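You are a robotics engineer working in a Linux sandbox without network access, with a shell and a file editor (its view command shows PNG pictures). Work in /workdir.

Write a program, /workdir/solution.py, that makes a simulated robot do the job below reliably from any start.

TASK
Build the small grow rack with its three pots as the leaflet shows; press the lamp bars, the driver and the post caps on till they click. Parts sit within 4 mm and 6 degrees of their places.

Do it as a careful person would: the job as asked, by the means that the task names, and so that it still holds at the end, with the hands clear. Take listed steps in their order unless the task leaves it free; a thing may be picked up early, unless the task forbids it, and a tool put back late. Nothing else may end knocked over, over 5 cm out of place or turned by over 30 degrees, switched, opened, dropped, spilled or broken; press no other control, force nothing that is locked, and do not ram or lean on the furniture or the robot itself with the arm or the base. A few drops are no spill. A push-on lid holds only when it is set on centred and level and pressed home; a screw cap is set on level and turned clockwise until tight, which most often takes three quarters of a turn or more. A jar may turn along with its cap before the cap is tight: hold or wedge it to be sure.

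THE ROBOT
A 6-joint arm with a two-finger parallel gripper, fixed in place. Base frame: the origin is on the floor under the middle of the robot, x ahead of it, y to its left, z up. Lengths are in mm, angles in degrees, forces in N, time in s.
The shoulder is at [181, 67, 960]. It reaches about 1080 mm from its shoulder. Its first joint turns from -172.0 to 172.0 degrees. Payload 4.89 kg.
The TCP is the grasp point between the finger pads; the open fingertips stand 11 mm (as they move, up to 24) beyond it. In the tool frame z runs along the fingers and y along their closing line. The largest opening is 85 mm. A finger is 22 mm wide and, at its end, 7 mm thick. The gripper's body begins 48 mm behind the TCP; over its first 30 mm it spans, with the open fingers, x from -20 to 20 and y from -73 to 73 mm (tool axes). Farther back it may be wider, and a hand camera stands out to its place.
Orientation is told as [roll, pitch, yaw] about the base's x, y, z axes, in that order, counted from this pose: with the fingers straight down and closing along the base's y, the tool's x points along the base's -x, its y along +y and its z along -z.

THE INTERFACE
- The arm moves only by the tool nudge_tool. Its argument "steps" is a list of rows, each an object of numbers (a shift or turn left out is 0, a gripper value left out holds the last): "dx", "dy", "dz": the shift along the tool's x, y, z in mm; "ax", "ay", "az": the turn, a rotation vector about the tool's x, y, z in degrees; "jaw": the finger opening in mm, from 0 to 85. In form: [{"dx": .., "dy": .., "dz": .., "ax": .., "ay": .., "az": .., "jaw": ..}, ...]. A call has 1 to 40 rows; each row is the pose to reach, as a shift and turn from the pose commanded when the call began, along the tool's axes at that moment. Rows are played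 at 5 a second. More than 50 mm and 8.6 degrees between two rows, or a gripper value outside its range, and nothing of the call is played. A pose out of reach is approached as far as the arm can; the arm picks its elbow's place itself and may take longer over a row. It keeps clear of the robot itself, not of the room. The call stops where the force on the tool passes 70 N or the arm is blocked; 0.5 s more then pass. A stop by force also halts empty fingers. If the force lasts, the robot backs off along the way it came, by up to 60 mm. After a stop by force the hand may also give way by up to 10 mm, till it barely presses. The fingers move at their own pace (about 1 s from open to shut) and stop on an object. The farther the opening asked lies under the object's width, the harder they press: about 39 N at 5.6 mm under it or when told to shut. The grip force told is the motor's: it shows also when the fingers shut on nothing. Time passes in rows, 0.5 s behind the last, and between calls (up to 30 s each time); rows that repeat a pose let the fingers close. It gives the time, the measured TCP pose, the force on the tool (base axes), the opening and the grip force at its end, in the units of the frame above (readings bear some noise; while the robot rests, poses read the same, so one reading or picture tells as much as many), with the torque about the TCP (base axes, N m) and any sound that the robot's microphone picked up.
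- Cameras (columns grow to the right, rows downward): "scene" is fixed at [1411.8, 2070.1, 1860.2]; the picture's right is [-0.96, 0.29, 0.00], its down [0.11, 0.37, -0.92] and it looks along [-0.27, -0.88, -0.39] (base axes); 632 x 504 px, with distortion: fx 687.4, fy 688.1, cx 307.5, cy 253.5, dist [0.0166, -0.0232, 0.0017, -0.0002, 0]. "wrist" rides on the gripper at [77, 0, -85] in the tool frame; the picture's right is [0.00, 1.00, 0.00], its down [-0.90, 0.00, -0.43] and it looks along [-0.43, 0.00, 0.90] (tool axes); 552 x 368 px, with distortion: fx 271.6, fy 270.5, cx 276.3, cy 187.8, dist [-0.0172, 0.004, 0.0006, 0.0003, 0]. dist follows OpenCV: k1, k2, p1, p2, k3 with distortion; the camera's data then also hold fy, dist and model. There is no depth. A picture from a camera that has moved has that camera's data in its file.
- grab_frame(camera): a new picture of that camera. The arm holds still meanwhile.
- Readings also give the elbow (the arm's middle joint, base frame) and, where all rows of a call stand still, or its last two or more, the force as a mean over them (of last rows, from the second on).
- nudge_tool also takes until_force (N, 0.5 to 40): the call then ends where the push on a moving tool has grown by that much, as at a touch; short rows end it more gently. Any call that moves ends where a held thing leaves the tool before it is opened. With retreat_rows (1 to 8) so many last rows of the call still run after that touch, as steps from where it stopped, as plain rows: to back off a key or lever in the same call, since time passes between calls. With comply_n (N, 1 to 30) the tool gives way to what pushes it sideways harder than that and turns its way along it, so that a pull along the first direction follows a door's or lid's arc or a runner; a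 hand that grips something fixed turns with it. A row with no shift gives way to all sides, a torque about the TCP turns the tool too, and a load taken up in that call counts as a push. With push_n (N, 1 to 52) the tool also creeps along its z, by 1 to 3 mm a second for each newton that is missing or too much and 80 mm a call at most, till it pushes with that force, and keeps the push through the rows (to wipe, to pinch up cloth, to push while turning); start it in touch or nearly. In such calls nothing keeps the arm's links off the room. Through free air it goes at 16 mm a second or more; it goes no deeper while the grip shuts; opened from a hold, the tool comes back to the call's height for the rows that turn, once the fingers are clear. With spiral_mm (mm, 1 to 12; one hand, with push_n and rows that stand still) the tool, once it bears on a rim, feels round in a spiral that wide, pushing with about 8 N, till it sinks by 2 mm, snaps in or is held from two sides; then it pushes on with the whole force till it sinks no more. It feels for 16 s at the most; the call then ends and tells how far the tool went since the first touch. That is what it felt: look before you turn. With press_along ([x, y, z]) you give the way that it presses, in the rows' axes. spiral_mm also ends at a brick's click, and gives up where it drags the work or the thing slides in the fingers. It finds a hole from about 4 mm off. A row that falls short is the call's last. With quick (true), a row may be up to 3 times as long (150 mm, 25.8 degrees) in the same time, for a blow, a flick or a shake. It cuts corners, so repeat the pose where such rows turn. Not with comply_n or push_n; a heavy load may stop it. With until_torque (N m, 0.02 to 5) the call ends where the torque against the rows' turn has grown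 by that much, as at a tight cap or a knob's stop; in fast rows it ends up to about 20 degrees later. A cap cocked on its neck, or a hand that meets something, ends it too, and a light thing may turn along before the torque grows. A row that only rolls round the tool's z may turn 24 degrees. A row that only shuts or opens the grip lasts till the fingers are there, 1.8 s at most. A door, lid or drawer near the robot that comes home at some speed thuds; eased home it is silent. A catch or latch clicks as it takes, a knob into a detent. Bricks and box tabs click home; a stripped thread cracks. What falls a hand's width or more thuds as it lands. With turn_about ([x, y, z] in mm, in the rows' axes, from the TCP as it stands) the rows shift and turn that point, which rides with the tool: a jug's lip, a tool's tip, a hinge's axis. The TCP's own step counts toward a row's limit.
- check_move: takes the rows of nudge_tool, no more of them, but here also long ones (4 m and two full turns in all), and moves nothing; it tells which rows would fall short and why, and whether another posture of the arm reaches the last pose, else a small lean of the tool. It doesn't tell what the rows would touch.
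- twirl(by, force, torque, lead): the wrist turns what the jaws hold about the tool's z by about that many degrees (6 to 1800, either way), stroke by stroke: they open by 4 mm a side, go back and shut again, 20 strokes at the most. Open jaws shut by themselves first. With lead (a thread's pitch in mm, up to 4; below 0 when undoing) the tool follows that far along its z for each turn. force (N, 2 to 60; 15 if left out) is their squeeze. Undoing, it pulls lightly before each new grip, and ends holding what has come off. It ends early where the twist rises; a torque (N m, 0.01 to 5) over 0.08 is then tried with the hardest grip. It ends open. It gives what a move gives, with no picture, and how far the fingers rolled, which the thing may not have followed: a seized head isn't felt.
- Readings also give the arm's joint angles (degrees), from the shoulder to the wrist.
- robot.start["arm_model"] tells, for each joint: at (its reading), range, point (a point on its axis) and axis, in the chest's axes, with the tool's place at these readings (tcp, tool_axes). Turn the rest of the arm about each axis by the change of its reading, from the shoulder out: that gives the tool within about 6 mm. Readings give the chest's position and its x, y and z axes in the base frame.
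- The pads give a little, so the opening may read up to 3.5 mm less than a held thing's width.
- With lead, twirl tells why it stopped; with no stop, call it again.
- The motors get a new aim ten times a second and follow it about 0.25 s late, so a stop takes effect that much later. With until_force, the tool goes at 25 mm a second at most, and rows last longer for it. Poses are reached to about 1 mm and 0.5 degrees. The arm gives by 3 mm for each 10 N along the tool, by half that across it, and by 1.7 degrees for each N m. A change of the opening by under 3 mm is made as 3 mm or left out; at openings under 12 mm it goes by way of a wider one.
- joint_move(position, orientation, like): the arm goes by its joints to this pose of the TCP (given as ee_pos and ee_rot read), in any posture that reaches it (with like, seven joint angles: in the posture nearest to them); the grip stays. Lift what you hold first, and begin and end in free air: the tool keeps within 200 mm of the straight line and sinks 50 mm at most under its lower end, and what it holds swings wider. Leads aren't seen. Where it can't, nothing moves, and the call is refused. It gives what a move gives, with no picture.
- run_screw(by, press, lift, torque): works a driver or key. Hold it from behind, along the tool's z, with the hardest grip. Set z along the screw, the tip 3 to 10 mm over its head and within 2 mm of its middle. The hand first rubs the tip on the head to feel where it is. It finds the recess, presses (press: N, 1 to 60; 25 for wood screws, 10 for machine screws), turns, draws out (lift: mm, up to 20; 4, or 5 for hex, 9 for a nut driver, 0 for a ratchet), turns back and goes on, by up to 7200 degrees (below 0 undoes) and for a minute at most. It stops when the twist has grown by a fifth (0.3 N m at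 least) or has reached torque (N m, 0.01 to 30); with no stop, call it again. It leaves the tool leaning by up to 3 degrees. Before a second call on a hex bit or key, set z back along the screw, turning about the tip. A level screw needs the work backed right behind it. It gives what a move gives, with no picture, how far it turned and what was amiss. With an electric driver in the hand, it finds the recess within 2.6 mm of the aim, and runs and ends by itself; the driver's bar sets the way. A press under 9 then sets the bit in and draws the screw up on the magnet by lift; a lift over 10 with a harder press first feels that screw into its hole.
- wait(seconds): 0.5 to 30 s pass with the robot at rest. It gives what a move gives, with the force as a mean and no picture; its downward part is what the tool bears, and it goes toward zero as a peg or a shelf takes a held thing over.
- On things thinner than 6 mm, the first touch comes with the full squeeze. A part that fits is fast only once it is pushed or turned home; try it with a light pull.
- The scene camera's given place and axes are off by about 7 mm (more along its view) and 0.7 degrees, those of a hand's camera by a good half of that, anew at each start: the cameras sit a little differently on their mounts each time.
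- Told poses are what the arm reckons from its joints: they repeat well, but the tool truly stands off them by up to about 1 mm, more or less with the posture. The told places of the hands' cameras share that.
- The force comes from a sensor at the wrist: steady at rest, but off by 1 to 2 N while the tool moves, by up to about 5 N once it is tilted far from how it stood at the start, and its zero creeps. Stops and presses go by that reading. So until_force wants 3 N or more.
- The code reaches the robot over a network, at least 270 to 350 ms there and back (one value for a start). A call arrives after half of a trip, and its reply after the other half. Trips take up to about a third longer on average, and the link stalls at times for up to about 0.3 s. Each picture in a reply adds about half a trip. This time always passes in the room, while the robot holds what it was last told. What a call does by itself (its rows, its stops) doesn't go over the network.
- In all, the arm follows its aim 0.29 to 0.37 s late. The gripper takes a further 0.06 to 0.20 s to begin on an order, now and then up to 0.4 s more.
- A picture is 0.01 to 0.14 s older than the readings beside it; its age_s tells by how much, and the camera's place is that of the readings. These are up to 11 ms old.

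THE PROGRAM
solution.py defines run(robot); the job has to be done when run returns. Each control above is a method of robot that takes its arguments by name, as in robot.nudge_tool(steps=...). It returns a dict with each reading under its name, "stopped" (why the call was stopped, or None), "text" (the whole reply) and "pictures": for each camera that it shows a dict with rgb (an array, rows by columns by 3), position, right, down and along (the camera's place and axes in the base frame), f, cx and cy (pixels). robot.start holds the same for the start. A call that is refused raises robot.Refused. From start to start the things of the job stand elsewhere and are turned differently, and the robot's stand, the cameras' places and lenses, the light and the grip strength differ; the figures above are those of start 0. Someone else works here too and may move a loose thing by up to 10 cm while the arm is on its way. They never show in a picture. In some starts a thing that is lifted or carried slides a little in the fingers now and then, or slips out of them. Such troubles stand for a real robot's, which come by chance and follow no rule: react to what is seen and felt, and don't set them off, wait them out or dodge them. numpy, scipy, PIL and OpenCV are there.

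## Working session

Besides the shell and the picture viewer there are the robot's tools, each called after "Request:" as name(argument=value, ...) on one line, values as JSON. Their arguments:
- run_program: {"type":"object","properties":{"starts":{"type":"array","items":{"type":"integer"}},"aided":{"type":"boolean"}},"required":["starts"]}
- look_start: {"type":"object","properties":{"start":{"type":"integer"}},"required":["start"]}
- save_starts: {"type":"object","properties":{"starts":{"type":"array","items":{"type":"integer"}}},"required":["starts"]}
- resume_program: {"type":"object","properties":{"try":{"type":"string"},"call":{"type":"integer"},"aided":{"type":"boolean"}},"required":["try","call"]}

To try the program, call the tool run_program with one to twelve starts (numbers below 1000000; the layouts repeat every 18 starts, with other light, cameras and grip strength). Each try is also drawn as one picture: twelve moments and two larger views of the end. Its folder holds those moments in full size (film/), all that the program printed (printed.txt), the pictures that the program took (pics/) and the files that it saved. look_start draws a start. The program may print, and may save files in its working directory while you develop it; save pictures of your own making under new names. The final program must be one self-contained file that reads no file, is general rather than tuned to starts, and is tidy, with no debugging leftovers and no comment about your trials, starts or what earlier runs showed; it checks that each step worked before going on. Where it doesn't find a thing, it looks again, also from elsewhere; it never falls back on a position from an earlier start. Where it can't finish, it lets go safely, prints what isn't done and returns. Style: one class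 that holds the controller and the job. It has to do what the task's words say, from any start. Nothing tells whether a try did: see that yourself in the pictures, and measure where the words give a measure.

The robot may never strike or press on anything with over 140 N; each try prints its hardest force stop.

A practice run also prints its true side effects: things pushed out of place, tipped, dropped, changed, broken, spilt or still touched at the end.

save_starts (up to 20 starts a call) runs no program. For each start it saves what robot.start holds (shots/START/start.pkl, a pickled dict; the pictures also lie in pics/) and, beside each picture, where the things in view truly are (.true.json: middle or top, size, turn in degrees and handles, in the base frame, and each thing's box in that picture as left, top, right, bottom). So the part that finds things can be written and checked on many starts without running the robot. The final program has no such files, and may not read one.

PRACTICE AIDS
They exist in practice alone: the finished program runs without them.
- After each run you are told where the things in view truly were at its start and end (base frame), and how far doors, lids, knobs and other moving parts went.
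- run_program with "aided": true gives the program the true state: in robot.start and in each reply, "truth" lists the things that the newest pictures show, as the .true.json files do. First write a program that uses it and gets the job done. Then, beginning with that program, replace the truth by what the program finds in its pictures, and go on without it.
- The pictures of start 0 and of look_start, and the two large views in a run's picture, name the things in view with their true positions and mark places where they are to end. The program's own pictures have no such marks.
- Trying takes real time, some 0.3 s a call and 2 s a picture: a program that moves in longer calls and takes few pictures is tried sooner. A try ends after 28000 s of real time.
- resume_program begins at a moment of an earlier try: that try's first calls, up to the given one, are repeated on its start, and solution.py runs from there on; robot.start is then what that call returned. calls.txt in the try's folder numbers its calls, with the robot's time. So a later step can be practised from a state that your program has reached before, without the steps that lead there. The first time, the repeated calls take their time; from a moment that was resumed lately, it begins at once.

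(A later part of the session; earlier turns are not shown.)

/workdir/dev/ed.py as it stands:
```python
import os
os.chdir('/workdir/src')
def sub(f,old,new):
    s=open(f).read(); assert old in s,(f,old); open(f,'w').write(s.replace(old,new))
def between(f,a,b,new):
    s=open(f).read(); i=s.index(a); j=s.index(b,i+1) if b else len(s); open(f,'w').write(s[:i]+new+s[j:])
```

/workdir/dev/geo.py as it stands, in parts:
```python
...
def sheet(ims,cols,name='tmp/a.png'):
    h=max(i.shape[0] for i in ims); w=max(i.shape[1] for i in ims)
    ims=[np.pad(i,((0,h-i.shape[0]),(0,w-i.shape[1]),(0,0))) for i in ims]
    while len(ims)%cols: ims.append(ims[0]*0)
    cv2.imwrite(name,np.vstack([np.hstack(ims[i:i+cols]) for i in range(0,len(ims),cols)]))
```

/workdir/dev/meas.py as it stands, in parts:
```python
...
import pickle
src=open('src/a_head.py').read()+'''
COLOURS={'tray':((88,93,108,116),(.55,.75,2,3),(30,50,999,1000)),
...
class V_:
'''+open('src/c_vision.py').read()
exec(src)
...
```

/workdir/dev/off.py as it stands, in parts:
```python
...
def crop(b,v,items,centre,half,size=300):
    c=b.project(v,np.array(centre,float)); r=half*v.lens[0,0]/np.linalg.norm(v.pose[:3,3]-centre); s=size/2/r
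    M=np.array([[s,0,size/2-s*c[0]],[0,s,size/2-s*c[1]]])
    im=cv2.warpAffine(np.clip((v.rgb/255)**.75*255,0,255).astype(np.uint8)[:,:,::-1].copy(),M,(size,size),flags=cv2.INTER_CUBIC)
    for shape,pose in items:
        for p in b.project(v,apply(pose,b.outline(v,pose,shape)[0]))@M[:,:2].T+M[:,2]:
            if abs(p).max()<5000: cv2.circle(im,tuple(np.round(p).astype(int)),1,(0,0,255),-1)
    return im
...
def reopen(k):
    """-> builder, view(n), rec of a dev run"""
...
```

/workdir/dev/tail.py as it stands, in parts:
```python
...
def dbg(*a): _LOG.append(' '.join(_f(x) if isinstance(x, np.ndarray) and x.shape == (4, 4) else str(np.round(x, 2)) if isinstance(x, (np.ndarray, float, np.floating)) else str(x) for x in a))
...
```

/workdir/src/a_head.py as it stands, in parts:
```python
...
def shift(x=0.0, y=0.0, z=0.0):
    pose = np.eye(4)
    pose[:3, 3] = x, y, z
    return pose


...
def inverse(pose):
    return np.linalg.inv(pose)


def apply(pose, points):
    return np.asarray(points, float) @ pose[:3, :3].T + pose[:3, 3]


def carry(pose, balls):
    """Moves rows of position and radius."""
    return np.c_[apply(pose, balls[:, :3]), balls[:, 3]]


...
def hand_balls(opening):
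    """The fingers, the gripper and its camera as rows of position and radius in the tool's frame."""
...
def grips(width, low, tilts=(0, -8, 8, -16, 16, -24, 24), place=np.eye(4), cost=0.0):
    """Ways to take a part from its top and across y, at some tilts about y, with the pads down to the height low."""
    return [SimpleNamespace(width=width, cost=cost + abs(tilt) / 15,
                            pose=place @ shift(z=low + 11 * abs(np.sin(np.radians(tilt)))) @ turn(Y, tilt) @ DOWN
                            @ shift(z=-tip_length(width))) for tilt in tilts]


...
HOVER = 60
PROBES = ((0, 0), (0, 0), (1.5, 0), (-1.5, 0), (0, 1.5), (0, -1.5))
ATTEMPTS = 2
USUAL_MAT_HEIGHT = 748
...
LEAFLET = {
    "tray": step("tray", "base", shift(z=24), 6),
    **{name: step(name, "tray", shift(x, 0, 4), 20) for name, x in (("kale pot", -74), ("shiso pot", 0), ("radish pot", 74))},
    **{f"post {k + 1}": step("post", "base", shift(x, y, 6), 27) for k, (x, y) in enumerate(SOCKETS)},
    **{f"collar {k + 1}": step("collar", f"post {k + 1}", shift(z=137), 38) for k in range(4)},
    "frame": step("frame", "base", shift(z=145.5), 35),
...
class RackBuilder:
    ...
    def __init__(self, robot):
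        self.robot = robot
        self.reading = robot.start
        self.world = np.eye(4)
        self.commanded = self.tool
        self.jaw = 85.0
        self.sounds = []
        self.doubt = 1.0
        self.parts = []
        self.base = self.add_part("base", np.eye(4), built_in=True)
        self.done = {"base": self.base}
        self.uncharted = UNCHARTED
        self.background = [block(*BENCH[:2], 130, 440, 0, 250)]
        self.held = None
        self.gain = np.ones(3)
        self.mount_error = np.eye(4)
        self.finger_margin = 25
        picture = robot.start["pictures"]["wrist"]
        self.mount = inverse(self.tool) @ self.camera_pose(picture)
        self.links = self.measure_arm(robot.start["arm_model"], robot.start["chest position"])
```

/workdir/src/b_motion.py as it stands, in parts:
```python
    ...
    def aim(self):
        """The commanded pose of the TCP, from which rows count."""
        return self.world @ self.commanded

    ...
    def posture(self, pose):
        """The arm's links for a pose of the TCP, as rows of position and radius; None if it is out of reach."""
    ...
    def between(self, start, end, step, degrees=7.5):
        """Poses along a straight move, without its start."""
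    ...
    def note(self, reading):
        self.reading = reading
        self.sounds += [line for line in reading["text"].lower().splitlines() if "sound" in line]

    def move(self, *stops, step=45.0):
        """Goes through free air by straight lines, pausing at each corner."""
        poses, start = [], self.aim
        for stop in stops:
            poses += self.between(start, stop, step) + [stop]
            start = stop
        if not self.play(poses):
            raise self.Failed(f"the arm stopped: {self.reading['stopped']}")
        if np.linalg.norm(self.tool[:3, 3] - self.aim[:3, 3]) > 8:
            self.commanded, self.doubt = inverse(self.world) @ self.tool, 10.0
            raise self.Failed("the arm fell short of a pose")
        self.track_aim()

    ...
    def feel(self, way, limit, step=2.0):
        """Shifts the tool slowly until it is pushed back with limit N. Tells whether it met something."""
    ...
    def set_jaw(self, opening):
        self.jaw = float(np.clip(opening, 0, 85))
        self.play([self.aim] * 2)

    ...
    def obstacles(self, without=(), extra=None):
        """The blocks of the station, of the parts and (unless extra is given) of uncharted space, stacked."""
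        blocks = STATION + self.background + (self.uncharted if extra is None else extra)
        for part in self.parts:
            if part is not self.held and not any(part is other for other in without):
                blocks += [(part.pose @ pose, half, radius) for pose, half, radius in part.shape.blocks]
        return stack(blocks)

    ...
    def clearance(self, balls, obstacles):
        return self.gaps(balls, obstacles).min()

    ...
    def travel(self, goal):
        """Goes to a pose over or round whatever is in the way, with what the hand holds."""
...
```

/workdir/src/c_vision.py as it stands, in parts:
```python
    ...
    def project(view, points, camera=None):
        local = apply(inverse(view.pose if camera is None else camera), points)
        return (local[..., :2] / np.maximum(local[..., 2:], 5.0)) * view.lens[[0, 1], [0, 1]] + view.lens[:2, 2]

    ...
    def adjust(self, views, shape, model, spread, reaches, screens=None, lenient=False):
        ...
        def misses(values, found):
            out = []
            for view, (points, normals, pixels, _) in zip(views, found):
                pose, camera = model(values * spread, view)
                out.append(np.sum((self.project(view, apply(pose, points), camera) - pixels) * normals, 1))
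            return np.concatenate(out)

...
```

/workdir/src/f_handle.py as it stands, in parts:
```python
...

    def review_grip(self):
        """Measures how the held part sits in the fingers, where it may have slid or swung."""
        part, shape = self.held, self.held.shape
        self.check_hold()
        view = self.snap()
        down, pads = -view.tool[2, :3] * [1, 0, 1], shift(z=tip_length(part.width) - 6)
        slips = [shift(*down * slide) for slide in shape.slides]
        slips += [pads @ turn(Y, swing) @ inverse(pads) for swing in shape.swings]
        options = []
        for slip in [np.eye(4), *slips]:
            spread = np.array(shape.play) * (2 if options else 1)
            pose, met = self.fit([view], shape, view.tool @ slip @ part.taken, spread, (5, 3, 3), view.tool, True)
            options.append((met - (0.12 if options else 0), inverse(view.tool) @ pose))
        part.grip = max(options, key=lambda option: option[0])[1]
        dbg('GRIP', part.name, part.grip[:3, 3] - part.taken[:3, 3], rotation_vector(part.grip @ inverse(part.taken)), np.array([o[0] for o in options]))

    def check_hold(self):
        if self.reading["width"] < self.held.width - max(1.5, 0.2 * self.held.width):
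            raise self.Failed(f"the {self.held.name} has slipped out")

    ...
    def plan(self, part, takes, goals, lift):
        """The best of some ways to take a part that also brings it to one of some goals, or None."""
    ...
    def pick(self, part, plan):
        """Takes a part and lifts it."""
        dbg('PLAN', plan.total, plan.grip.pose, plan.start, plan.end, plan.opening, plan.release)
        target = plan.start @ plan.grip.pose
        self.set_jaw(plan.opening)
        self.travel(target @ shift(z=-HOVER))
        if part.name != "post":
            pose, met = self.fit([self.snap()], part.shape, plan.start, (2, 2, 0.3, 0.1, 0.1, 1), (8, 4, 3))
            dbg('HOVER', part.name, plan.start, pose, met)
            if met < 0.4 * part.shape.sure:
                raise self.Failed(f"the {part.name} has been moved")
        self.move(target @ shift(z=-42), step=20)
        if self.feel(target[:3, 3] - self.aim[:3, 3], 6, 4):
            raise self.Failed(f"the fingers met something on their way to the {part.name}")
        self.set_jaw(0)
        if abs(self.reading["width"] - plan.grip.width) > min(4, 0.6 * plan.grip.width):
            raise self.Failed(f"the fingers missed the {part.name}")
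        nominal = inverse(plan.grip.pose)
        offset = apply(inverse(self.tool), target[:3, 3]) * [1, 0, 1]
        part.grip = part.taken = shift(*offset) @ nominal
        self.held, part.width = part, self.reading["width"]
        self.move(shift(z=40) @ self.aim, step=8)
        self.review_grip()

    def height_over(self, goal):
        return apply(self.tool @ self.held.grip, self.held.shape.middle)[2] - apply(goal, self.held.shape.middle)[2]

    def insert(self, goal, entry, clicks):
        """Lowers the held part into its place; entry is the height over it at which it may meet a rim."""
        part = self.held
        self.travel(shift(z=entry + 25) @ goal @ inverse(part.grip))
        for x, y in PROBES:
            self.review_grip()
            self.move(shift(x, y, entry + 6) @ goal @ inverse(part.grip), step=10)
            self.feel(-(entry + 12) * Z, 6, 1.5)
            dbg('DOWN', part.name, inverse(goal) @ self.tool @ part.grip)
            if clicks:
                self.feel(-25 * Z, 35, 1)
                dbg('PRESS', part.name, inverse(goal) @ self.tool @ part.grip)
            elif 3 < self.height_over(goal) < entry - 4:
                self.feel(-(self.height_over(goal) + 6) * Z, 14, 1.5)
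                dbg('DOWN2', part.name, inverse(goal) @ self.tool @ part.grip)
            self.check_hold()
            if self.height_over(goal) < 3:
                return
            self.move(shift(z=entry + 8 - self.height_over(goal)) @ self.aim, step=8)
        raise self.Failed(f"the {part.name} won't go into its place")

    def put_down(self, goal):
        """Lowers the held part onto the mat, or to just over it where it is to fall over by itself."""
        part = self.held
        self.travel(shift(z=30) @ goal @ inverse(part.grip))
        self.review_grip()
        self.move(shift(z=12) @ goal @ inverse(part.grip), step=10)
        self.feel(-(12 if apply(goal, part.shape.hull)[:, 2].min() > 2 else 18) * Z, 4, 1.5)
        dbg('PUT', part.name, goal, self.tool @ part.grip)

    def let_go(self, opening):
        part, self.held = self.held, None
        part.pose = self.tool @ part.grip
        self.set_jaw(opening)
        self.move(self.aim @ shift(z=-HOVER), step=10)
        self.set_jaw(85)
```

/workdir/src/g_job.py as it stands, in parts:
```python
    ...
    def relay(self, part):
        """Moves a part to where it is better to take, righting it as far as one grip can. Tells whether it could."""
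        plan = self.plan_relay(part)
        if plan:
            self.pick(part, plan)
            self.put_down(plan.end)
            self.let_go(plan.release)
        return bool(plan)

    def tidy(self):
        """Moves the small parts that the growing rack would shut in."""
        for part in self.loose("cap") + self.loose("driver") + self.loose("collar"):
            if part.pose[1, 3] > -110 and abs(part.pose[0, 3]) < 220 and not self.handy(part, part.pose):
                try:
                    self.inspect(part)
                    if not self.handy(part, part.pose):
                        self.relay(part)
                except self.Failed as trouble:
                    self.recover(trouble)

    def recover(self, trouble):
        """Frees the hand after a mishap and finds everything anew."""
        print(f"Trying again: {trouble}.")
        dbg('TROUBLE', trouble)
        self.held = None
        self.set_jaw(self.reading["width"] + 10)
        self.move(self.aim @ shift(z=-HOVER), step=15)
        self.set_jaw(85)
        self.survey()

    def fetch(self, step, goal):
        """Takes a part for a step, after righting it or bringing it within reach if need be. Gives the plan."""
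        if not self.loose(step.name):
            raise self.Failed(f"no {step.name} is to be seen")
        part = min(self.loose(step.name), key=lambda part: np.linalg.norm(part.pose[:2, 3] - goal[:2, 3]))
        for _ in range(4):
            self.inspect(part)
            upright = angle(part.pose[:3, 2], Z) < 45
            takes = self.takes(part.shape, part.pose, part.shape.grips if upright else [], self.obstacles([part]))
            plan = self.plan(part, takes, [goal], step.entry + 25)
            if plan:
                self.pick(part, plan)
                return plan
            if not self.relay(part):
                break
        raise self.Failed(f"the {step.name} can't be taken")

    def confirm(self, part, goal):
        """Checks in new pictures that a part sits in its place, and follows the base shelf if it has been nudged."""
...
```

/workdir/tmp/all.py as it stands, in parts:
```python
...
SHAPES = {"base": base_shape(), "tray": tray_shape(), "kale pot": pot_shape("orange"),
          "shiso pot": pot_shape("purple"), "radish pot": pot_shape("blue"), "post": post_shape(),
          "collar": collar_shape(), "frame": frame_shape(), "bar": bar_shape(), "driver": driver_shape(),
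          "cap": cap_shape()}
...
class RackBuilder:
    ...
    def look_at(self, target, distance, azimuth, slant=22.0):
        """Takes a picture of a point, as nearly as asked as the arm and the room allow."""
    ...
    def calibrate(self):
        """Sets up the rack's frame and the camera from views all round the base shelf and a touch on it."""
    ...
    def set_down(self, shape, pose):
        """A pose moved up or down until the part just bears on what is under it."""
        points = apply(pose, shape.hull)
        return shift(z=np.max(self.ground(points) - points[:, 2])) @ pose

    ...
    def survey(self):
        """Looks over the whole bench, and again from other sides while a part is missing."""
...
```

```bash
cd /workdir && cat > solution.py <<'EOF'
def run(robot):
    z0 = robot.start['ee_pos'][2]
    r = robot.start
    for k in range(6):
        if k == 3:
            r = robot.nudge_tool(steps=[dict(dz=-40)])
            r = robot.nudge_tool(steps=[dict(az=15 * i) for i in range(1, 7)])
            r = robot.nudge_tool(steps=[dict(dz=10 * i, jaw=50) for i in range(1, 5)])
        r = robot.nudge_tool(steps=[dict(jaw=0)] * 2)
        w = r['width']
        r = robot.nudge_tool(steps=[dict(dz=-8 * i) for i in range(1, 19)])
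        print(k, w, round(r['ee_pos'][2] - z0), r['width'], r['gripper_force'], r['wrist_force'], r['stopped'] and 'LOST')
        h = r['ee_pos'][2] - z0
        if r['stopped']: robot.nudge_tool(steps=[dict(jaw=80)] * 2)
        r = robot.nudge_tool(steps=[dict(dz=h * i / 15) for i in range(1, 16)])
        r = robot.nudge_tool(steps=[dict(jaw=80)] * 2)
EOF
```

```text
(no output)
```

Request:
resume_program(try="017_start12", call=422)

```text
start 12: the program ran to its end; ended at 1126 s after 29 calls; force stops 0; side effects: rack post is still touched; picture: runs/019_start12/film.png
truly, at the start (base frame, mm): drip tray middle [382.0, -403.0, 758.0], turned -45.0 degrees; kale pot middle [535.0, -421.0, 780.0], turned 88.0 degrees; shiso pot middle [358.0, -222.0, 780.0], turned -46.0 degrees; radish pot middle [453.0, -332.0, 780.0], turned -132.0 degrees; chrome post middle [746.0, 81.0, 835.0], turned -135.0 degrees; tapered collar middle [390.0, -168.0, 758.0], turned 124.0 degrees; chrome post middle [792.0, 35.0, 835.0], turned -135.0 degrees; tapered collar middle [454.0, -225.0, 758.0], turned -135.0 degrees; chrome post middle [838.0, -11.0, 835.0], turned -135.0 degrees; tapered collar middle [496.0, -267.0, 758.0], turned -135.0 degrees; chrome post middle [884.0, -57.0, 835.0], turned -135.0 degrees; tapered collar middle [539.0, -322.0, 758.0], turned -64.0 degrees; lamp frame middle [906.0, 187.0, 760.0], turned 157.0 degrees; lamp bar middle [594.0, -71.0, 763.0], turned -135.0 degrees; lamp bar middle [555.0, -32.0, 763.0], turned -135.0 degrees; clip-on driver middle [587.0, -361.0, 762.0], turned -45.0 degrees
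truly, at the end (base frame, mm): drip tray middle [688.0, -171.0, 782.0], turned -132.0 degrees; kale pot middle [737.0, -117.0, 808.0], turned 48.0 degrees; shiso pot middle [688.0, -172.0, 808.0], turned -132.0 degrees; radish pot middle [640.0, -226.0, 808.0], turned 138.0 degrees; chrome post middle [733.0, -27.0, 842.0], turned -131.0 degrees; chrome post middle [555.0, -230.0, 842.0], turned -132.0 degrees; chrome post middle [826.0, -109.0, 842.0], turned -132.0 degrees; chrome post middle [649.0, -312.0, 842.0], turned -132.0 degrees; lamp frame middle [692.0, -168.0, 907.0], turned 49.0 degrees; lamp bar middle [719.0, -192.0, 921.0], turned 49.0 degrees; lamp bar middle [664.0, -144.0, 920.0], turned 49.0 degrees; clip-on driver middle [587.0, -360.0, 762.0], turned -45.0 degrees; post cap middle [504.0, -192.0, 756.0], turned 147.0 degrees; post cap middle [710.0, 16.0, 756.0], turned -1.0 degrees; post cap middle [436.0, -108.0, 756.0], turned 65.0 degrees; post cap middle [514.0, 8.0, 748.0], turned 115.0 degrees
0 60.0 82 24.0 1.3 [0.1, -0.2, -1.2] LOST
1 60.0 83 23.6 1.0 [0.0, -0.1, -0.3] LOST
2 60.0 144 60.0 35.2 [0.4, 0.0, -1.7] None
3 29.9 144 29.9 35.3 [0.5, 0.0, -1.5] None
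4 29.9 144 29.9 35.4 [-0.1, 0.1, -1.4] None
5 29.9 144 29.9 36.5 [0.4, -0.8, -1.2] None
```

```bash
cd /workdir; grep -c heard runs/017*/log.txt; grep heard runs/017*/log.txt | sed 's/.*heard/heard/' | cut -c1-40; cat runs/017*/printed.txt | head -3; python3 - <<'EOF'
exec(open('dev/ed.py').read())
sub('a_head.py','ATTEMPTS = 2','ATTEMPTS = 7')
sub('a_head.py','self.sounds = []','self.clicked = False')
sub('b_motion.py','''        self.sounds += [line for line in reading["text"].lower().splitlines() if "sound" in line]
''','''        self.clicked |= any(line.startswith("heard") and ("snap" in line or "click" in line)
                            for line in reading["text"].splitlines())
''')
sub('c_vision.py','''                out.append(np.sum((self.project(view, apply(pose, points), camera) - pixels) * normals, 1))
''','''                points = apply(pose, points)
                closeness = np.minimum(1.0, np.linalg.norm(points - camera[:3, 3], axis=1) / 180)
                out.append(closeness * np.sum((self.project(view, points, camera) - pixels) * normals, 1))
''')
sub('f_handle.py','''    def review_grip(self):
        """Measures how the held part sits in the fingers, where it may have slid or swung."""''','''    def review_grip(self, bumped=False):
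        """Measures how the held part sits in the fingers, where it may have slid, or swung if it was bumped."""''')
sub('f_handle.py','for swing in shape.swings]','for swing in shape.swings if bumped]')
between('f_handle.py','    def insert(','    def put_down','''    def insert(self, goal, entry, clicks=False):
        """Lowers the held part into its place; entry is the height over it at which it may meet a rim."""
        part = self.held
        self.travel(shift(z=entry + 25) @ goal @ inverse(part.grip))
        self.clicked = False
        for k, (x, y) in enumerate(PROBES):
            self.review_grip(bumped=k > 0)
            self.move(shift(x, y, entry + 6) @ goal @ inverse(part.grip), step=10)
            self.feel(-(entry + 12) * Z, 6, 1.5)
            dbg('DOWN', part.name, inverse(goal) @ self.tool @ part.grip)
            if clicks and self.height_over(goal) < entry - 1.5:
                self.feel(-(self.height_over(goal) + 16) * Z, 35, 1)
                dbg('PRESS', part.name, inverse(goal) @ self.tool @ part.grip, self.clicked)
            elif 3 < self.height_over(goal) < entry - 4:
                self.feel(-(self.height_over(goal) + 6) * Z, 14, 1.5)
                dbg('DOWN2', part.name, inverse(goal) @ self.tool @ part.grip)
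            self.check_hold()
            if self.height_over(goal) < 3 or clicks and self.clicked:
                return
            self.move(shift(z=entry + 8 - self.height_over(goal)) @ self.aim, step=8)
        raise self.Failed(f"the {part.name} won't go into its place")

    def press_home(self, part):
        """Presses a part that lies in its place with the shut fingers until it clicks."""
        reach = part.shape.core[-1, 0]
        tips = grips(0, part.shape.height + 2)
        for x in (0, reach * 0.8, -reach * 0.8) if reach > 30 else (0, 0):
            takes = self.takes(part.shape, part.pose @ shift(x), tips, self.obstacles([part]))
            if takes and not self.clicked:
                above = shift(z=10) @ takes[0].start @ takes[0].grip.pose
                self.set_jaw(0)
                self.travel(above)
                self.feel(-35 * Z, 40, 1)
                dbg('FINGER', part.name, self.tool, self.clicked)
                self.move(shift(z=30) @ above, step=15)
        self.set_jaw(85)
        if not self.clicked:
            raise self.Failed(f"the {part.name} hasn't clicked")

''')
sub('f_handle.py','''        self.held, part.width = part, self.reading["width"]
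''','''        self.held, part.width, part.plan = part, self.reading["width"], plan
''')
between('g_job.py','    def recover(','    def fetch(','''    def free_hand(self):
        """Puts back what the hand still holds, or else sets it down where it is, and draws the fingers away."""
        part = self.held
        if part:
            try:
                self.check_hold()
                if part.name == "post" and part.plan.start[2, 2] > 0.9:
                    self.insert(part.plan.start, 25)
                else:
                    self.put_down(part.plan.start)
            except self.Failed:
                if self.reading["width"] > part.width / 2:
                    self.feel(-max(self.aim[2, 3], 1) * Z, 4, 3)
        self.held = None
        self.set_jaw(part.plan.opening if part else max(self.jaw, self.reading["width"] + 6))
        away = self.aim @ shift(z=-HOVER)
        if self.clearance(carry(self.aim, hand_balls(85)), self.obstacles()) < 25 and self.posture(away) is not None:
            self.move(away, step=15)
        self.set_jaw(85)

    def recover(self, trouble):
        """Frees the hand after a mishap and finds everything anew."""
        print(f"Looking again: {trouble}.")
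        dbg('TROUBLE', trouble)
        self.free_hand()
        self.survey()

''')
between('g_job.py','        self.let_go(plan.release)\n        self.confirm',None,'''        self.let_go(plan.release)
        if step.clicks and self.clicked:
            part.pose = plan.end
        else:
            self.confirm(part, plan.end)
            if step.clicks:
                self.press_home(part)
        part.built_in = True
        return part

    def persist(self, action, *args):
        """Does something, and again after each mishap, a few times at most."""
        trouble = None
        for _ in range(ATTEMPTS):
            try:
                if trouble:
                    self.recover(trouble)
                return action(*args)
            except self.Failed as mishap:
                trouble = mishap
        raise trouble

    def build(self):
        try:
            self.calibrate()
            self.survey()
            for part in self.parts: dbg('part', part.name, part.pose)
            for label, step in LEAFLET.items():
                if label in ("post 1", "frame"):
                    self.tidy()
                self.done[label] = self.persist(self.build_in, step)
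            print("The rack is built.")
        except self.Failed as trouble:
            print(f"Stopped: {trouble}. Not done: {', '.join(label for label in LEAFLET if label not in self.done)}.")
            self.free_hand()
        self.look_at(np.array([0, 0, 100.0]), 330, 90, 40)
''')
sub('f_handle.py','''        self.feel(-(12 if apply(goal, part.shape.hull)[:, 2].min() > 2 else 18) * Z, 4, 1.5)''','''        self.feel(-(12 if 2 < goal[2, 3] - self.set_down(part.shape, goal)[2, 3] < 4 else 18) * Z, 4, 1.5)''')
sub('b_motion.py','''raise self.Failed(f"the arm stopped: {self.reading['stopped']}")
        if np.linalg''','''raise self.Failed(self.reading["stopped"].split(";")[0])
        if np.linalg''')
sub('b_motion.py','''raise self.Failed(f"the arm stopped: {self.reading['stopped']}")''','''raise self.Failed(self.reading["stopped"].split(";")[0])''')
EOF
dev/build.sh
```

```text
2
heard: snap stopped in row 22: FORCE; 
heard: snap stopped in row 21: FORCE; 
Trying again: the arm stopped: stopped in row 4: the held thing left the tool; the commanded pose is now the measured one.
Trying again: the arm stopped: stopped in row 4: the held thing left the tool; the commanded pose is now the measured one.
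Traceback (most recent call last):
```

Request:
run_program(starts=[12,13,1])

```text
start 12: the program ran to its end; ended at 727 s after 317 calls; force stops 0; side effects: none; picture: runs/020_start12/film.png
truly, at the start (base frame, mm): drip tray middle [382.0, -403.0, 758.0], turned -45.0 degrees; kale pot middle [535.0, -421.0, 780.0], turned 88.0 degrees; shiso pot middle [358.0, -222.0, 780.0], turned -46.0 degrees; radish pot middle [453.0, -332.0, 780.0], turned -132.0 degrees; chrome post middle [746.0, 81.0, 835.0], turned -135.0 degrees; tapered collar middle [390.0, -168.0, 758.0], turned 124.0 degrees; chrome post middle [792.0, 35.0, 835.0], turned -135.0 degrees; tapered collar middle [454.0, -225.0, 758.0], turned -135.0 degrees; chrome post middle [838.0, -11.0, 835.0], turned -135.0 degrees; tapered collar middle [496.0, -267.0, 758.0], turned -135.0 degrees; chrome post middle [884.0, -57.0, 835.0], turned -135.0 degrees; tapered collar middle [539.0, -322.0, 758.0], turned -64.0 degrees; lamp frame middle [906.0, 187.0, 760.0], turned 157.0 degrees; lamp bar middle [594.0, -71.0, 763.0], turned -135.0 degrees; lamp bar middle [555.0, -32.0, 763.0], turned -135.0 degrees; clip-on driver middle [587.0, -361.0, 762.0], turned -45.0 degrees
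truly, at the end (base frame, mm): drip tray middle [686.0, -162.0, 782.0], turned -135.0 degrees; kale pot middle [737.0, -111.0, 808.0], turned 45.0 degrees; shiso pot middle [321.0, -260.0, 773.0], turned -45.0 degrees; radish pot middle [453.0, -332.0, 780.0], turned -132.0 degrees; chrome post middle [746.0, 81.0, 835.0], turned -135.0 degrees; tapered collar middle [390.0, -168.0, 758.0], turned 124.0 degrees; chrome post middle [792.0, 35.0, 835.0], turned -135.0 degrees; tapered collar middle [454.0, -225.0, 758.0], turned -135.0 degrees; chrome post middle [838.0, -11.0, 835.0], turned -135.0 degrees; tapered collar middle [496.0, -267.0, 758.0], turned -135.0 degrees; chrome post middle [884.0, -57.0, 835.0], turned -135.0 degrees; tapered collar middle [539.0, -322.0, 758.0], turned -64.0 degrees; lamp frame middle [906.0, 187.0, 760.0], turned 157.0 degrees; lamp bar middle [594.0, -71.0, 763.0], turned -135.0 degrees; lamp bar middle [555.0, -32.0, 763.0], turned -135.0 degrees; clip-on driver middle [587.0, -361.0, 762.0], turned -45.0 degrees
Looking again: stopped in row 8: the held thing left the tool.
Looking again: stopped in row 5: the held thing left the tool.
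Looking again: no shiso pot is to be seen.
Looking again: the fingers met something on their way to the shiso pot.
Looking again: the shiso pot isn't where it was seen.
Looking again: the shiso pot isn't where it was seen.
Looking again: the fingers met something on their way to the shiso pot.
Stopped: the shiso pot isn't where it was seen. Not done: shiso pot, radish pot, post 1, post 2, post 3, post 4, collar 1, collar 2, collar 3, collar 4, frame, bar 1, bar 2, driver, cap 1, cap 2, cap 3, cap 4.

start 13: the program ran to its end; ended at 1434 s after 589 calls; force stops 0; side effects: none; picture: runs/020_start13/film.png
truly, at the start (base frame, mm): drip tray middle [346.0, -580.0, 758.0], turned -45.0 degrees; kale pot middle [481.0, -573.0, 780.0], turned -138.0 degrees; shiso pot middle [354.0, -445.0, 780.0], turned -135.0 degrees; radish pot middle [417.0, -509.0, 780.0], turned -132.0 degrees; chrome post middle [711.0, -95.0, 835.0], turned -135.0 degrees; tapered collar middle [365.0, -342.0, 758.0], turned -124.0 degrees; chrome post middle [757.0, -141.0, 835.0], turned -135.0 degrees; tapered collar middle [465.0, -370.0, 758.0], turned -34.0 degrees; chrome post middle [803.0, -187.0, 835.0], turned -135.0 degrees; tapered collar middle [461.0, -444.0, 758.0], turned -135.0 degrees; chrome post middle [849.0, -233.0, 835.0], turned -135.0 degrees; tapered collar middle [503.0, -486.0, 758.0], turned -135.0 degrees; lamp frame middle [909.0, -52.0, 760.0], turned 148.0 degrees; lamp bar middle [559.0, -247.0, 763.0], turned -135.0 degrees; lamp bar middle [520.0, -209.0, 763.0], turned -135.0 degrees; clip-on driver middle [552.0, -537.0, 762.0], turned -45.0 degrees
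truly, at the end (base frame, mm): drip tray middle [650.0, -339.0, 782.0], turned -135.0 degrees; kale pot middle [701.0, -287.0, 808.0], turned -135.0 degrees; shiso pot middle [649.0, -339.0, 808.0], turned 135.0 degrees; radish pot middle [598.0, -391.0, 808.0], turned 135.0 degrees; chrome post middle [702.0, -200.0, 841.0], turned -135.0 degrees; tapered collar middle [702.0, -200.0, 901.0], turned -126.0 degrees; chrome post middle [511.0, -391.0, 841.0], turned -134.0 degrees; tapered collar middle [511.0, -391.0, 901.0], turned -30.0 degrees; chrome post middle [790.0, -288.0, 841.0], turned -137.0 degrees; chrome post middle [599.0, -479.0, 841.0], turned -133.0 degrees; lamp frame middle [650.0, -340.0, 906.0], turned 45.0 degrees; lamp bar middle [676.0, -365.0, 920.0], turned 45.0 degrees; lamp bar middle [625.0, -314.0, 920.0], turned 45.0 degrees; clip-on driver middle [650.0, -340.0, 926.0], turned -136.0 degrees; post cap middle [790.0, -288.0, 926.0], turned 83.0 degrees; post cap middle [511.0, -391.0, 926.0], turned -166.0 degrees
Looking again: the driver doesn't sit in its place.
Looking again: the fingers met something on their way to the cap.
The rack is built.

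start 1: the program ran to its end; ended at 818 s after 365 calls; force stops 0; side effects: none; picture: runs/020_start1/film.png
truly, at the start (base frame, mm): drip tray middle [376.0, -544.0, 758.0], turned 93.0 degrees; kale pot middle [516.0, -467.0, 780.0], turned -138.0 degrees; shiso pot middle [378.0, -320.0, 780.0], turned -12.0 degrees; radish pot middle [439.0, -385.0, 780.0], turned 98.0 degrees; chrome post middle [746.0, 11.0, 835.0], turned -135.0 degrees; tapered collar middle [312.0, -388.0, 758.0], turned 126.0 degrees; chrome post middle [792.0, -35.0, 835.0], turned -135.0 degrees; tapered collar middle [290.0, -344.0, 758.0], turned -47.0 degrees; chrome post middle [838.0, -81.0, 835.0], turned -135.0 degrees; tapered collar middle [496.0, -338.0, 758.0], turned -135.0 degrees; chrome post middle [884.0, -127.0, 835.0], turned -135.0 degrees; tapered collar middle [539.0, -380.0, 758.0], turned -135.0 degrees; lamp frame middle [943.0, 129.0, 760.0], turned 171.0 degrees; lamp bar middle [578.0, -144.0, 763.0], turned 42.0 degrees; lamp bar middle [581.0, 10.0, 748.0], turned 49.0 degrees; clip-on driver middle [608.0, -430.0, 762.0], turned -70.0 degrees
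truly, at the end (base frame, mm): drip tray middle [686.0, -234.0, 782.0], turned 45.0 degrees; kale pot middle [737.0, -182.0, 808.0], turned -135.0 degrees; shiso pot middle [685.0, -233.0, 808.0], turned -135.0 degrees; radish pot middle [633.0, -285.0, 808.0], turned 45.0 degrees; chrome post middle [738.0, -94.0, 841.0], turned -136.0 degrees; tapered collar middle [825.0, -182.0, 901.0], turned 126.0 degrees; chrome post middle [547.0, -285.0, 841.0], turned -135.0 degrees; tapered collar middle [738.0, -93.0, 901.0], turned -47.0 degrees; chrome post middle [825.0, -182.0, 841.0], turned -135.0 degrees; tapered collar middle [547.0, -285.0, 901.0], turned -120.0 degrees; chrome post middle [634.0, -372.0, 841.0], turned -135.0 degrees; tapered collar middle [635.0, -373.0, 901.0], turned -136.0 degrees; lamp frame middle [943.0, 128.0, 760.0], turned 171.0 degrees; lamp bar middle [578.0, -144.0, 763.0], turned 42.0 degrees; lamp bar middle [581.0, 10.0, 748.0], turned 49.0 degrees; clip-on driver middle [608.0, -430.0, 762.0], turned -70.0 degrees
Looking again: no free way for the arm.
Looking again: no place to look from.
Looking again: no place to look from.
Looking again: no place to look from.
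Looking again: no place to look from.
Looking again: no place to look from.
Stopped: no place to look from. Not done: frame, bar 1, bar 2, driver, cap 1, cap 2, cap 3, cap 4.
```

```bash
cd /workdir && awk '/^===== shiso/{n++} n>=1&&n<=2' runs/020_start12/log.txt | grep -E "^(GRIP|TROU)|left the|g [23][0-9]" | cut -c1-130; echo; awk '/^===== driver/{n++} n>=1' runs/020_start13/log.txt | grep -E "^(DOWN|PRESS|CHECK|TROU|INSP|FINGER|GRIP|=====)" | cut -c1-180 | sed 's/-0\.0/0/g'; echo; grep -B12 -m1 TROUBLE runs/020_start1/log.txt | cut -c1-200
```

```text
  #138 t318.5 n2  [274.3 -189.5 42.0|0.1 -0.1 88.8] w 51.7 g 35.2 F [0.1 0.  0.5]
  #139 t321.0 n7  [274.3 -189.7 81.7|0.1 -0.1 88.8] w 51.7 g 35.7 F [-0.6  0.1 -1.3]
GRIP shiso pot [-0.4  -0.12 -0.21] [-0.   -0.12 -0.  ] [ 0.75  0.63 -0.04 -0.08 -0.06]
  #141 t323.5 n19  [236.5 -163.3 118.0|-0.2 0.3 101.4] w 2.4 g 1.4 F [ 0.2  0.4 -0.3] stopped in row 5: the held thing left the to
TROUBLE stopped in row 5: the held thing left the tool
TROUBLE no shiso pot is to be seen

===== driver [-0.3 -0.3 163.5|0 0 0.1]
INSPECT driver [209.8 70.1 -0.3|0 0 90.0]
GRIP driver [-0.63  0.11 -0.16] [ 0.04 -0.31 06] [ 0.63  0.19  0.15  0.21 05]
GRIP driver [-1.87  0.13  4.19] [ 0.01 -1.06 -0.1 ] [0.64 0.81 0.33 0.31 0.31]
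DOWN driver [0.2 0.0 4.1|0.3 0.0 -0.1]
PRESS driver [0.2 1.7 -1.7|1.0 0.0 -0.1] False
CHECK driver [-0.3 -0.3 163.5|0 0 0.1] [-1.0 0.8 165.1|0 0 -0.2] 0.64 [-1.0 -1.5 166.3|-6.4 0 0] 0.91
TROUBLE the driver doesn't sit in its place
===== driver [-0.3 -0.3 163.5|0 0 0.1]
INSPECT driver [-0.9 -2.4 166.2|-10.1 -0.3 0]
GRIP driver [-0.17  0.2  -0.54] [08 04  0.08] [0.57 0.35 0.27 0.26 0.09]
GRIP driver [-0.21  0.17 -0.51] [08 05  0.08] [0.54 0.28 0.27 0.18 0.14]
DOWN driver [0 0.6 4.9|0 -0.1 0.1]
GRIP driver [ 1.41  0.19 -1.65] [-0.11 13.25  0.05] [0.56 0.3  0.36 0.47 0.44 0.82 0.86]
DOWN driver [0 0 6.1|0 0 -0.3]
GRIP driver [-4.7  -0.36  0.9 ] [ -0.19 -13.15   0.28] [0.55 0.64 0.56 0.47 0.46 0.82 0.7 ]
DOWN driver [0.9 0.8 2.1|0.3 0.0 0.3]
PRESS driver [0.6 2.3 -0.7|1.0 0.1 0.3] False
CHECK driver [-0.3 -0.3 163.5|0 0 0.1] [-1.0 0.8 164.6|0.0 0 -0.6] 0.91 [-1.0 1.4 164.9|2.4 -0.4 -0.7] 0.95
FINGER driver [-1.0 1.6 216.5|-179.6 0.1 -0.8] True
===== cap [134.6 61.9 165.6|0 0 0.1]
INSPECT cap [155.1 -150.6 0.1|0 0.0 -0.1]
GRIP cap [-0.22  0.13 -0.41] [-0.   03  0.  ] [ 1.    0.88 -0.12 -0.12]
GRIP cap [-0.36  0.07 -0.77] [-0.   03  0.  ] [ 0.94 -0.   -0.12  0.13]
DOWN cap [0.4 -0.2 4.2|-0.1 -0.1 -0.1]
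PRESS cap [1.8 0.7 -3.4|0.2 -0.6 -0.1] True
===== cap [134.8 -62.1 165.6|0 0 0.1]
INSPECT cap [253.9 -221.6 0.0|0.0 0.0 1.9]
GRIP cap [-0.23  0.12 -0.47] [01 02  0.  ] [ 1.    0.88 -0.12 -0.12]
GRIP cap [-0.2  -0.   -0.38] [ 0.   02 -0.  ] [ 0.95  0.76 -0.12  0.17]
DOWN cap [0.4 -0.4 5.1|-0.1 0 -0.2]
PRESS cap [1.2 -1.6 -4.3|-0.5 -0.4 -0.2] True
===== cap [-135.4 61.5 165.4|0 0 0.1]
INSPECT cap [-176.0 -40.0 -0.1|0 0 1.2]
TROUBLE the fingers met something on their way to the cap
===== cap [-135.4 61.5 165.4|0 0 0.1]
INSPECT cap [-176.1 -39.8 -0.1|0 0 0.1]
GRIP cap [-0.43  0.04 -0.88] [ 0.   02 -0.  ] [ 0.97 -0.12 -0.12 -0.12]
GRIP cap [-0.4   0.03 -0.82] [ 0.   02 -0.  ] [ 0.94 -0.12 -0.12  0.09]
DOWN cap [0.0 -0.7 5.1|0.2 0 -0.2]
PRESS cap [0.9 -1.0 -2.5|-0.1 -0.8 -0.2] True
===== cap [-135.2 -62.5 165.5|0 0 0.1]
INSPECT cap [-190.8 -213.7 0|0 0.0 4.4]
GRIP cap [-0.39  0.07 -0.76] [-0.   04  0.  ] [ 0.98  0.83 -0.12 -0.12]
GRIP cap [-0.31  0.02 -0.66] [ 0.   02 -0.  ] [ 0.97  0.73 -0.12 -0.12]
DOWN cap [0.1 0.5 5.2|0.1 0 -0.2]
PRESS cap [0.8 0.9 -3.4|0.4 -0.2 -0.2] True

INSPECT frame [-437.8 -75.3 -1.1|-0.0 -0.0 125.9]
PLAN 2.13 [-0.0 0.0 25.6|180.0 0.0 180.0] [-437.8 -75.3 -1.1|-0.0 -0.0 125.9] [0.3 -0.3 145.5|0.0 -0.0 0.0] 53 53
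  #336 t767.5 n2  [-416.0 -49.0 61.5|-0.1 25.7 50.1] w 53.3 g 0.2 F [-0.4  0.6  1.2]
  #337 t771.4 n15  [-438.6 -75.0 84.2|-0.1 -0.1 126.0] w 53.3 g 0.0 F [ 0.2 -0.1  0.1]
  #338 pic
HOVER frame [-437.8 -75.3 -1.1|-0.0 -0.0 125.9] [-437.9 -75.7 -1.2|-0.0 -0.0 125.8] 0.67
  #339 t773.2 n2  [-437.9 -75.5 65.9|-0.1 -0.1 125.9] w 53.3 g 0.2 F [ 0.2 -0.1  0.5]
  #340 t776.2 n11 {'until_force': 6} [-438.1 -75.5 24.6|-0.1 -0.1 125.9] w 53.3 g 0.1 F [-0.1  0.4  0.7]
  #341 t777.9 n2  [-438.0 -75.5 24.7|-0.1 -0.1 126.0] w 36.9 g 28.2 F [ 0.4 -0.8  0.7]
  #342 t780.2 n7  [-438.0 -75.2 64.5|-0.1 -0.1 125.9] w 36.9 g 28.0 F [ 0.3 -0.4 -2.9]
  #343 pic
GRIP frame [ 0.15  0.51 -0.33] [ 0.14 -0.36  0.2 ] [0.9  0.58 0.35 0.28]
TROUBLE no free way for the arm
```

View /workdir/runs/020_start13/film.png

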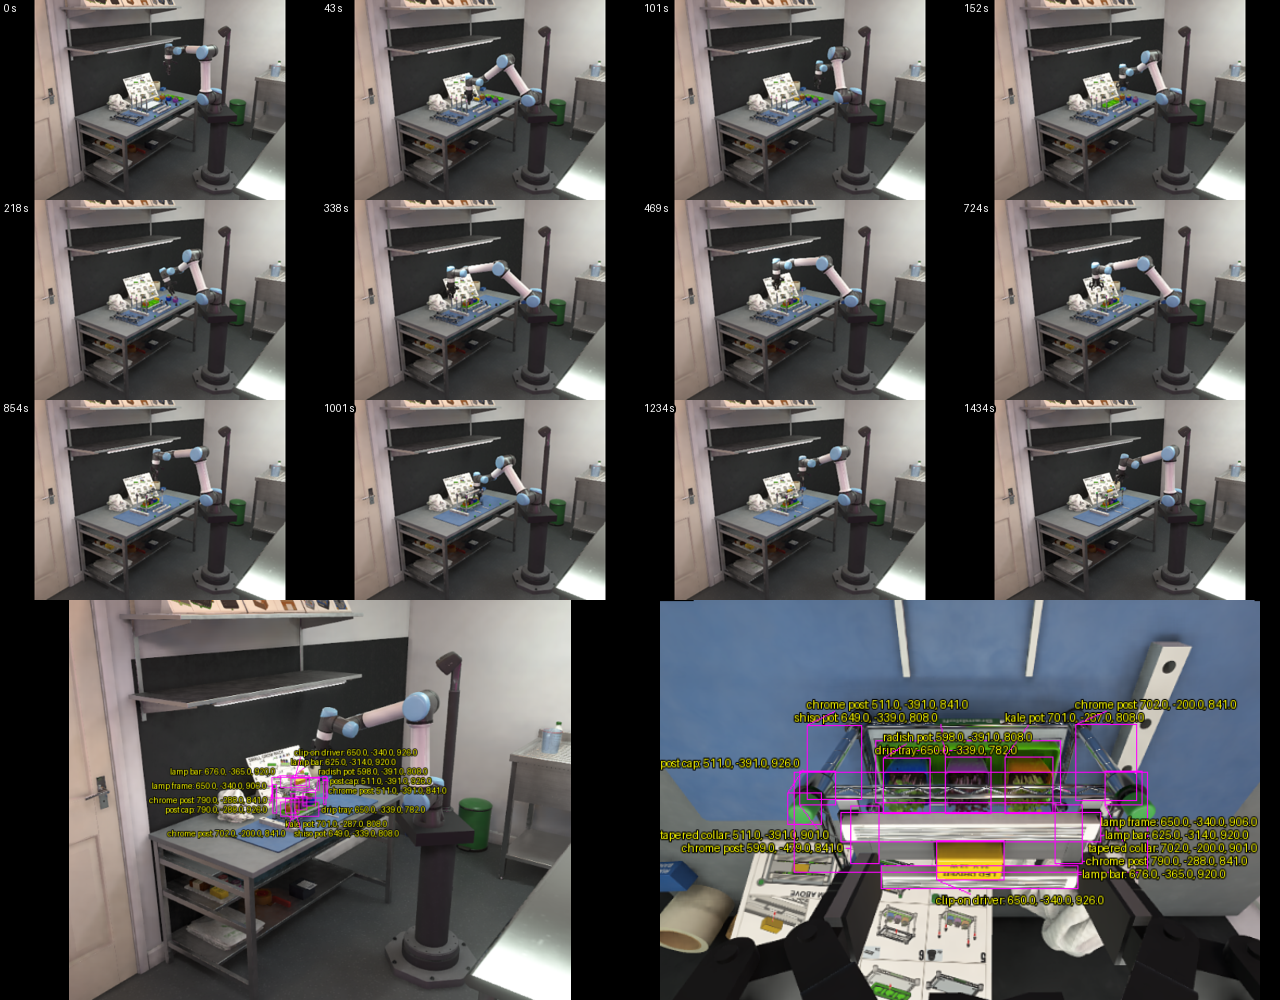

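```bash
cd /workdir && grep -A16 -m1 TROUBLE runs/020_start1/log.txt | cut -c1-150; awk '/^===== driver/{n++} n>=1' runs/020_start13/log.txt | grep -B1 "^GRIP driver" | grep pic | tr -d '\n'; python3 - <<'EOF'
exec(open('dev/off.py').read())
b,view,R=reopen('020_start13')
ns=[n for n in sorted(R['views']) if R['views'][n][5] and R['views'][n][5][0]=='driver']
ims=[]
for n in ns[:3]:
    v=view(n); f=[f for f in R['fits'] if n in f[1]][0]
    ims.append(crop(b,v,[(SHAPES['driver'],f[3])],apply(f[3],[0,0,14]),38,420))
geo.sheet(ims,3)
EOF
```

```text
TROUBLE no free way for the arm
  #344 t783.4 n2  [-437.1 -74.3 54.4|0.0 0.4 125.9] w 36.9 g 27.5 F [-0.4  0.3 -1.9]
  #345 pic
GRIP frame [ 0.12  0.52 -0.27] [ 0.12 -0.36  0.19] [0.89 0.55 0.29 0.28]
  #346 t785.4 n3  [-437.5 -74.3 36.4|0.0 0.4 125.9] w 36.9 g 28.1 F [-0.  -0.  -1.9]
  #347 t788.6 n13 {'until_force': 4} [-437.7 -74.8 24.7|-0.1 0.3 125.9] w 36.9 g 28.1 F [ 0.4 -0.2 -1.4] stopped in row 12: FORCE; 
PUT frame [-437.8 -75.3 -1.1|-0.0 -0.0 125.9] [-438.0 -75.1 -0.8|-0.2 -0.1 125.7]
  #348 t790.3 n2  [-437.6 -74.7 24.8|0.0 0.3 125.9] w 53.3 g 0.1 F [0.4 0.1 0.6]
  #349 t792.4 n6  [-437.5 -74.7 84.8|0.0 0.3 125.9] w 53.3 g 0.1 F [0. 0. 0.]
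  #350 t794.1 n2  [-437.5 -74.7 84.7|0.0 0.3 125.9] w 85.3 g 0.0 F [0.4 0.1 0.3]
TROUBLE no place to look from
  #351 t795.6 n2  [-437.5 -74.7 84.7|0.0 0.3 125.9] w 85.3 g 0.0 F [ 0.1  0.1 -0. ]
  #352 t797.7 n6  [-437.9 -74.3 144.6|0.0 0.3 125.9] w 85.3 g 0.0 F [-0.3  0.1 -0. ]
  #353 t798.9 n2  [-437.9 -74.4 144.5|0.0 0.3 125.9] w 85.3 g 0.1 F [-0.1  0.3  0.3]
TROUBLE no place to look from
  #354 t800.4 n2  [-437.9 -74.4 144.5|0.0 0.3 125.9] w 85.3 g 0.0 F [-0.5 -0.2  0.2]
  #355 t801.6 n2  [-437.9 -74.4 144.5|0.0 0.3 125.9] w 85.3 g 0.1 F [0.  0.  0.2]
  #412 pic  #414 pic  #450 pic  #452 pic  #456 pic  #460 pic
```

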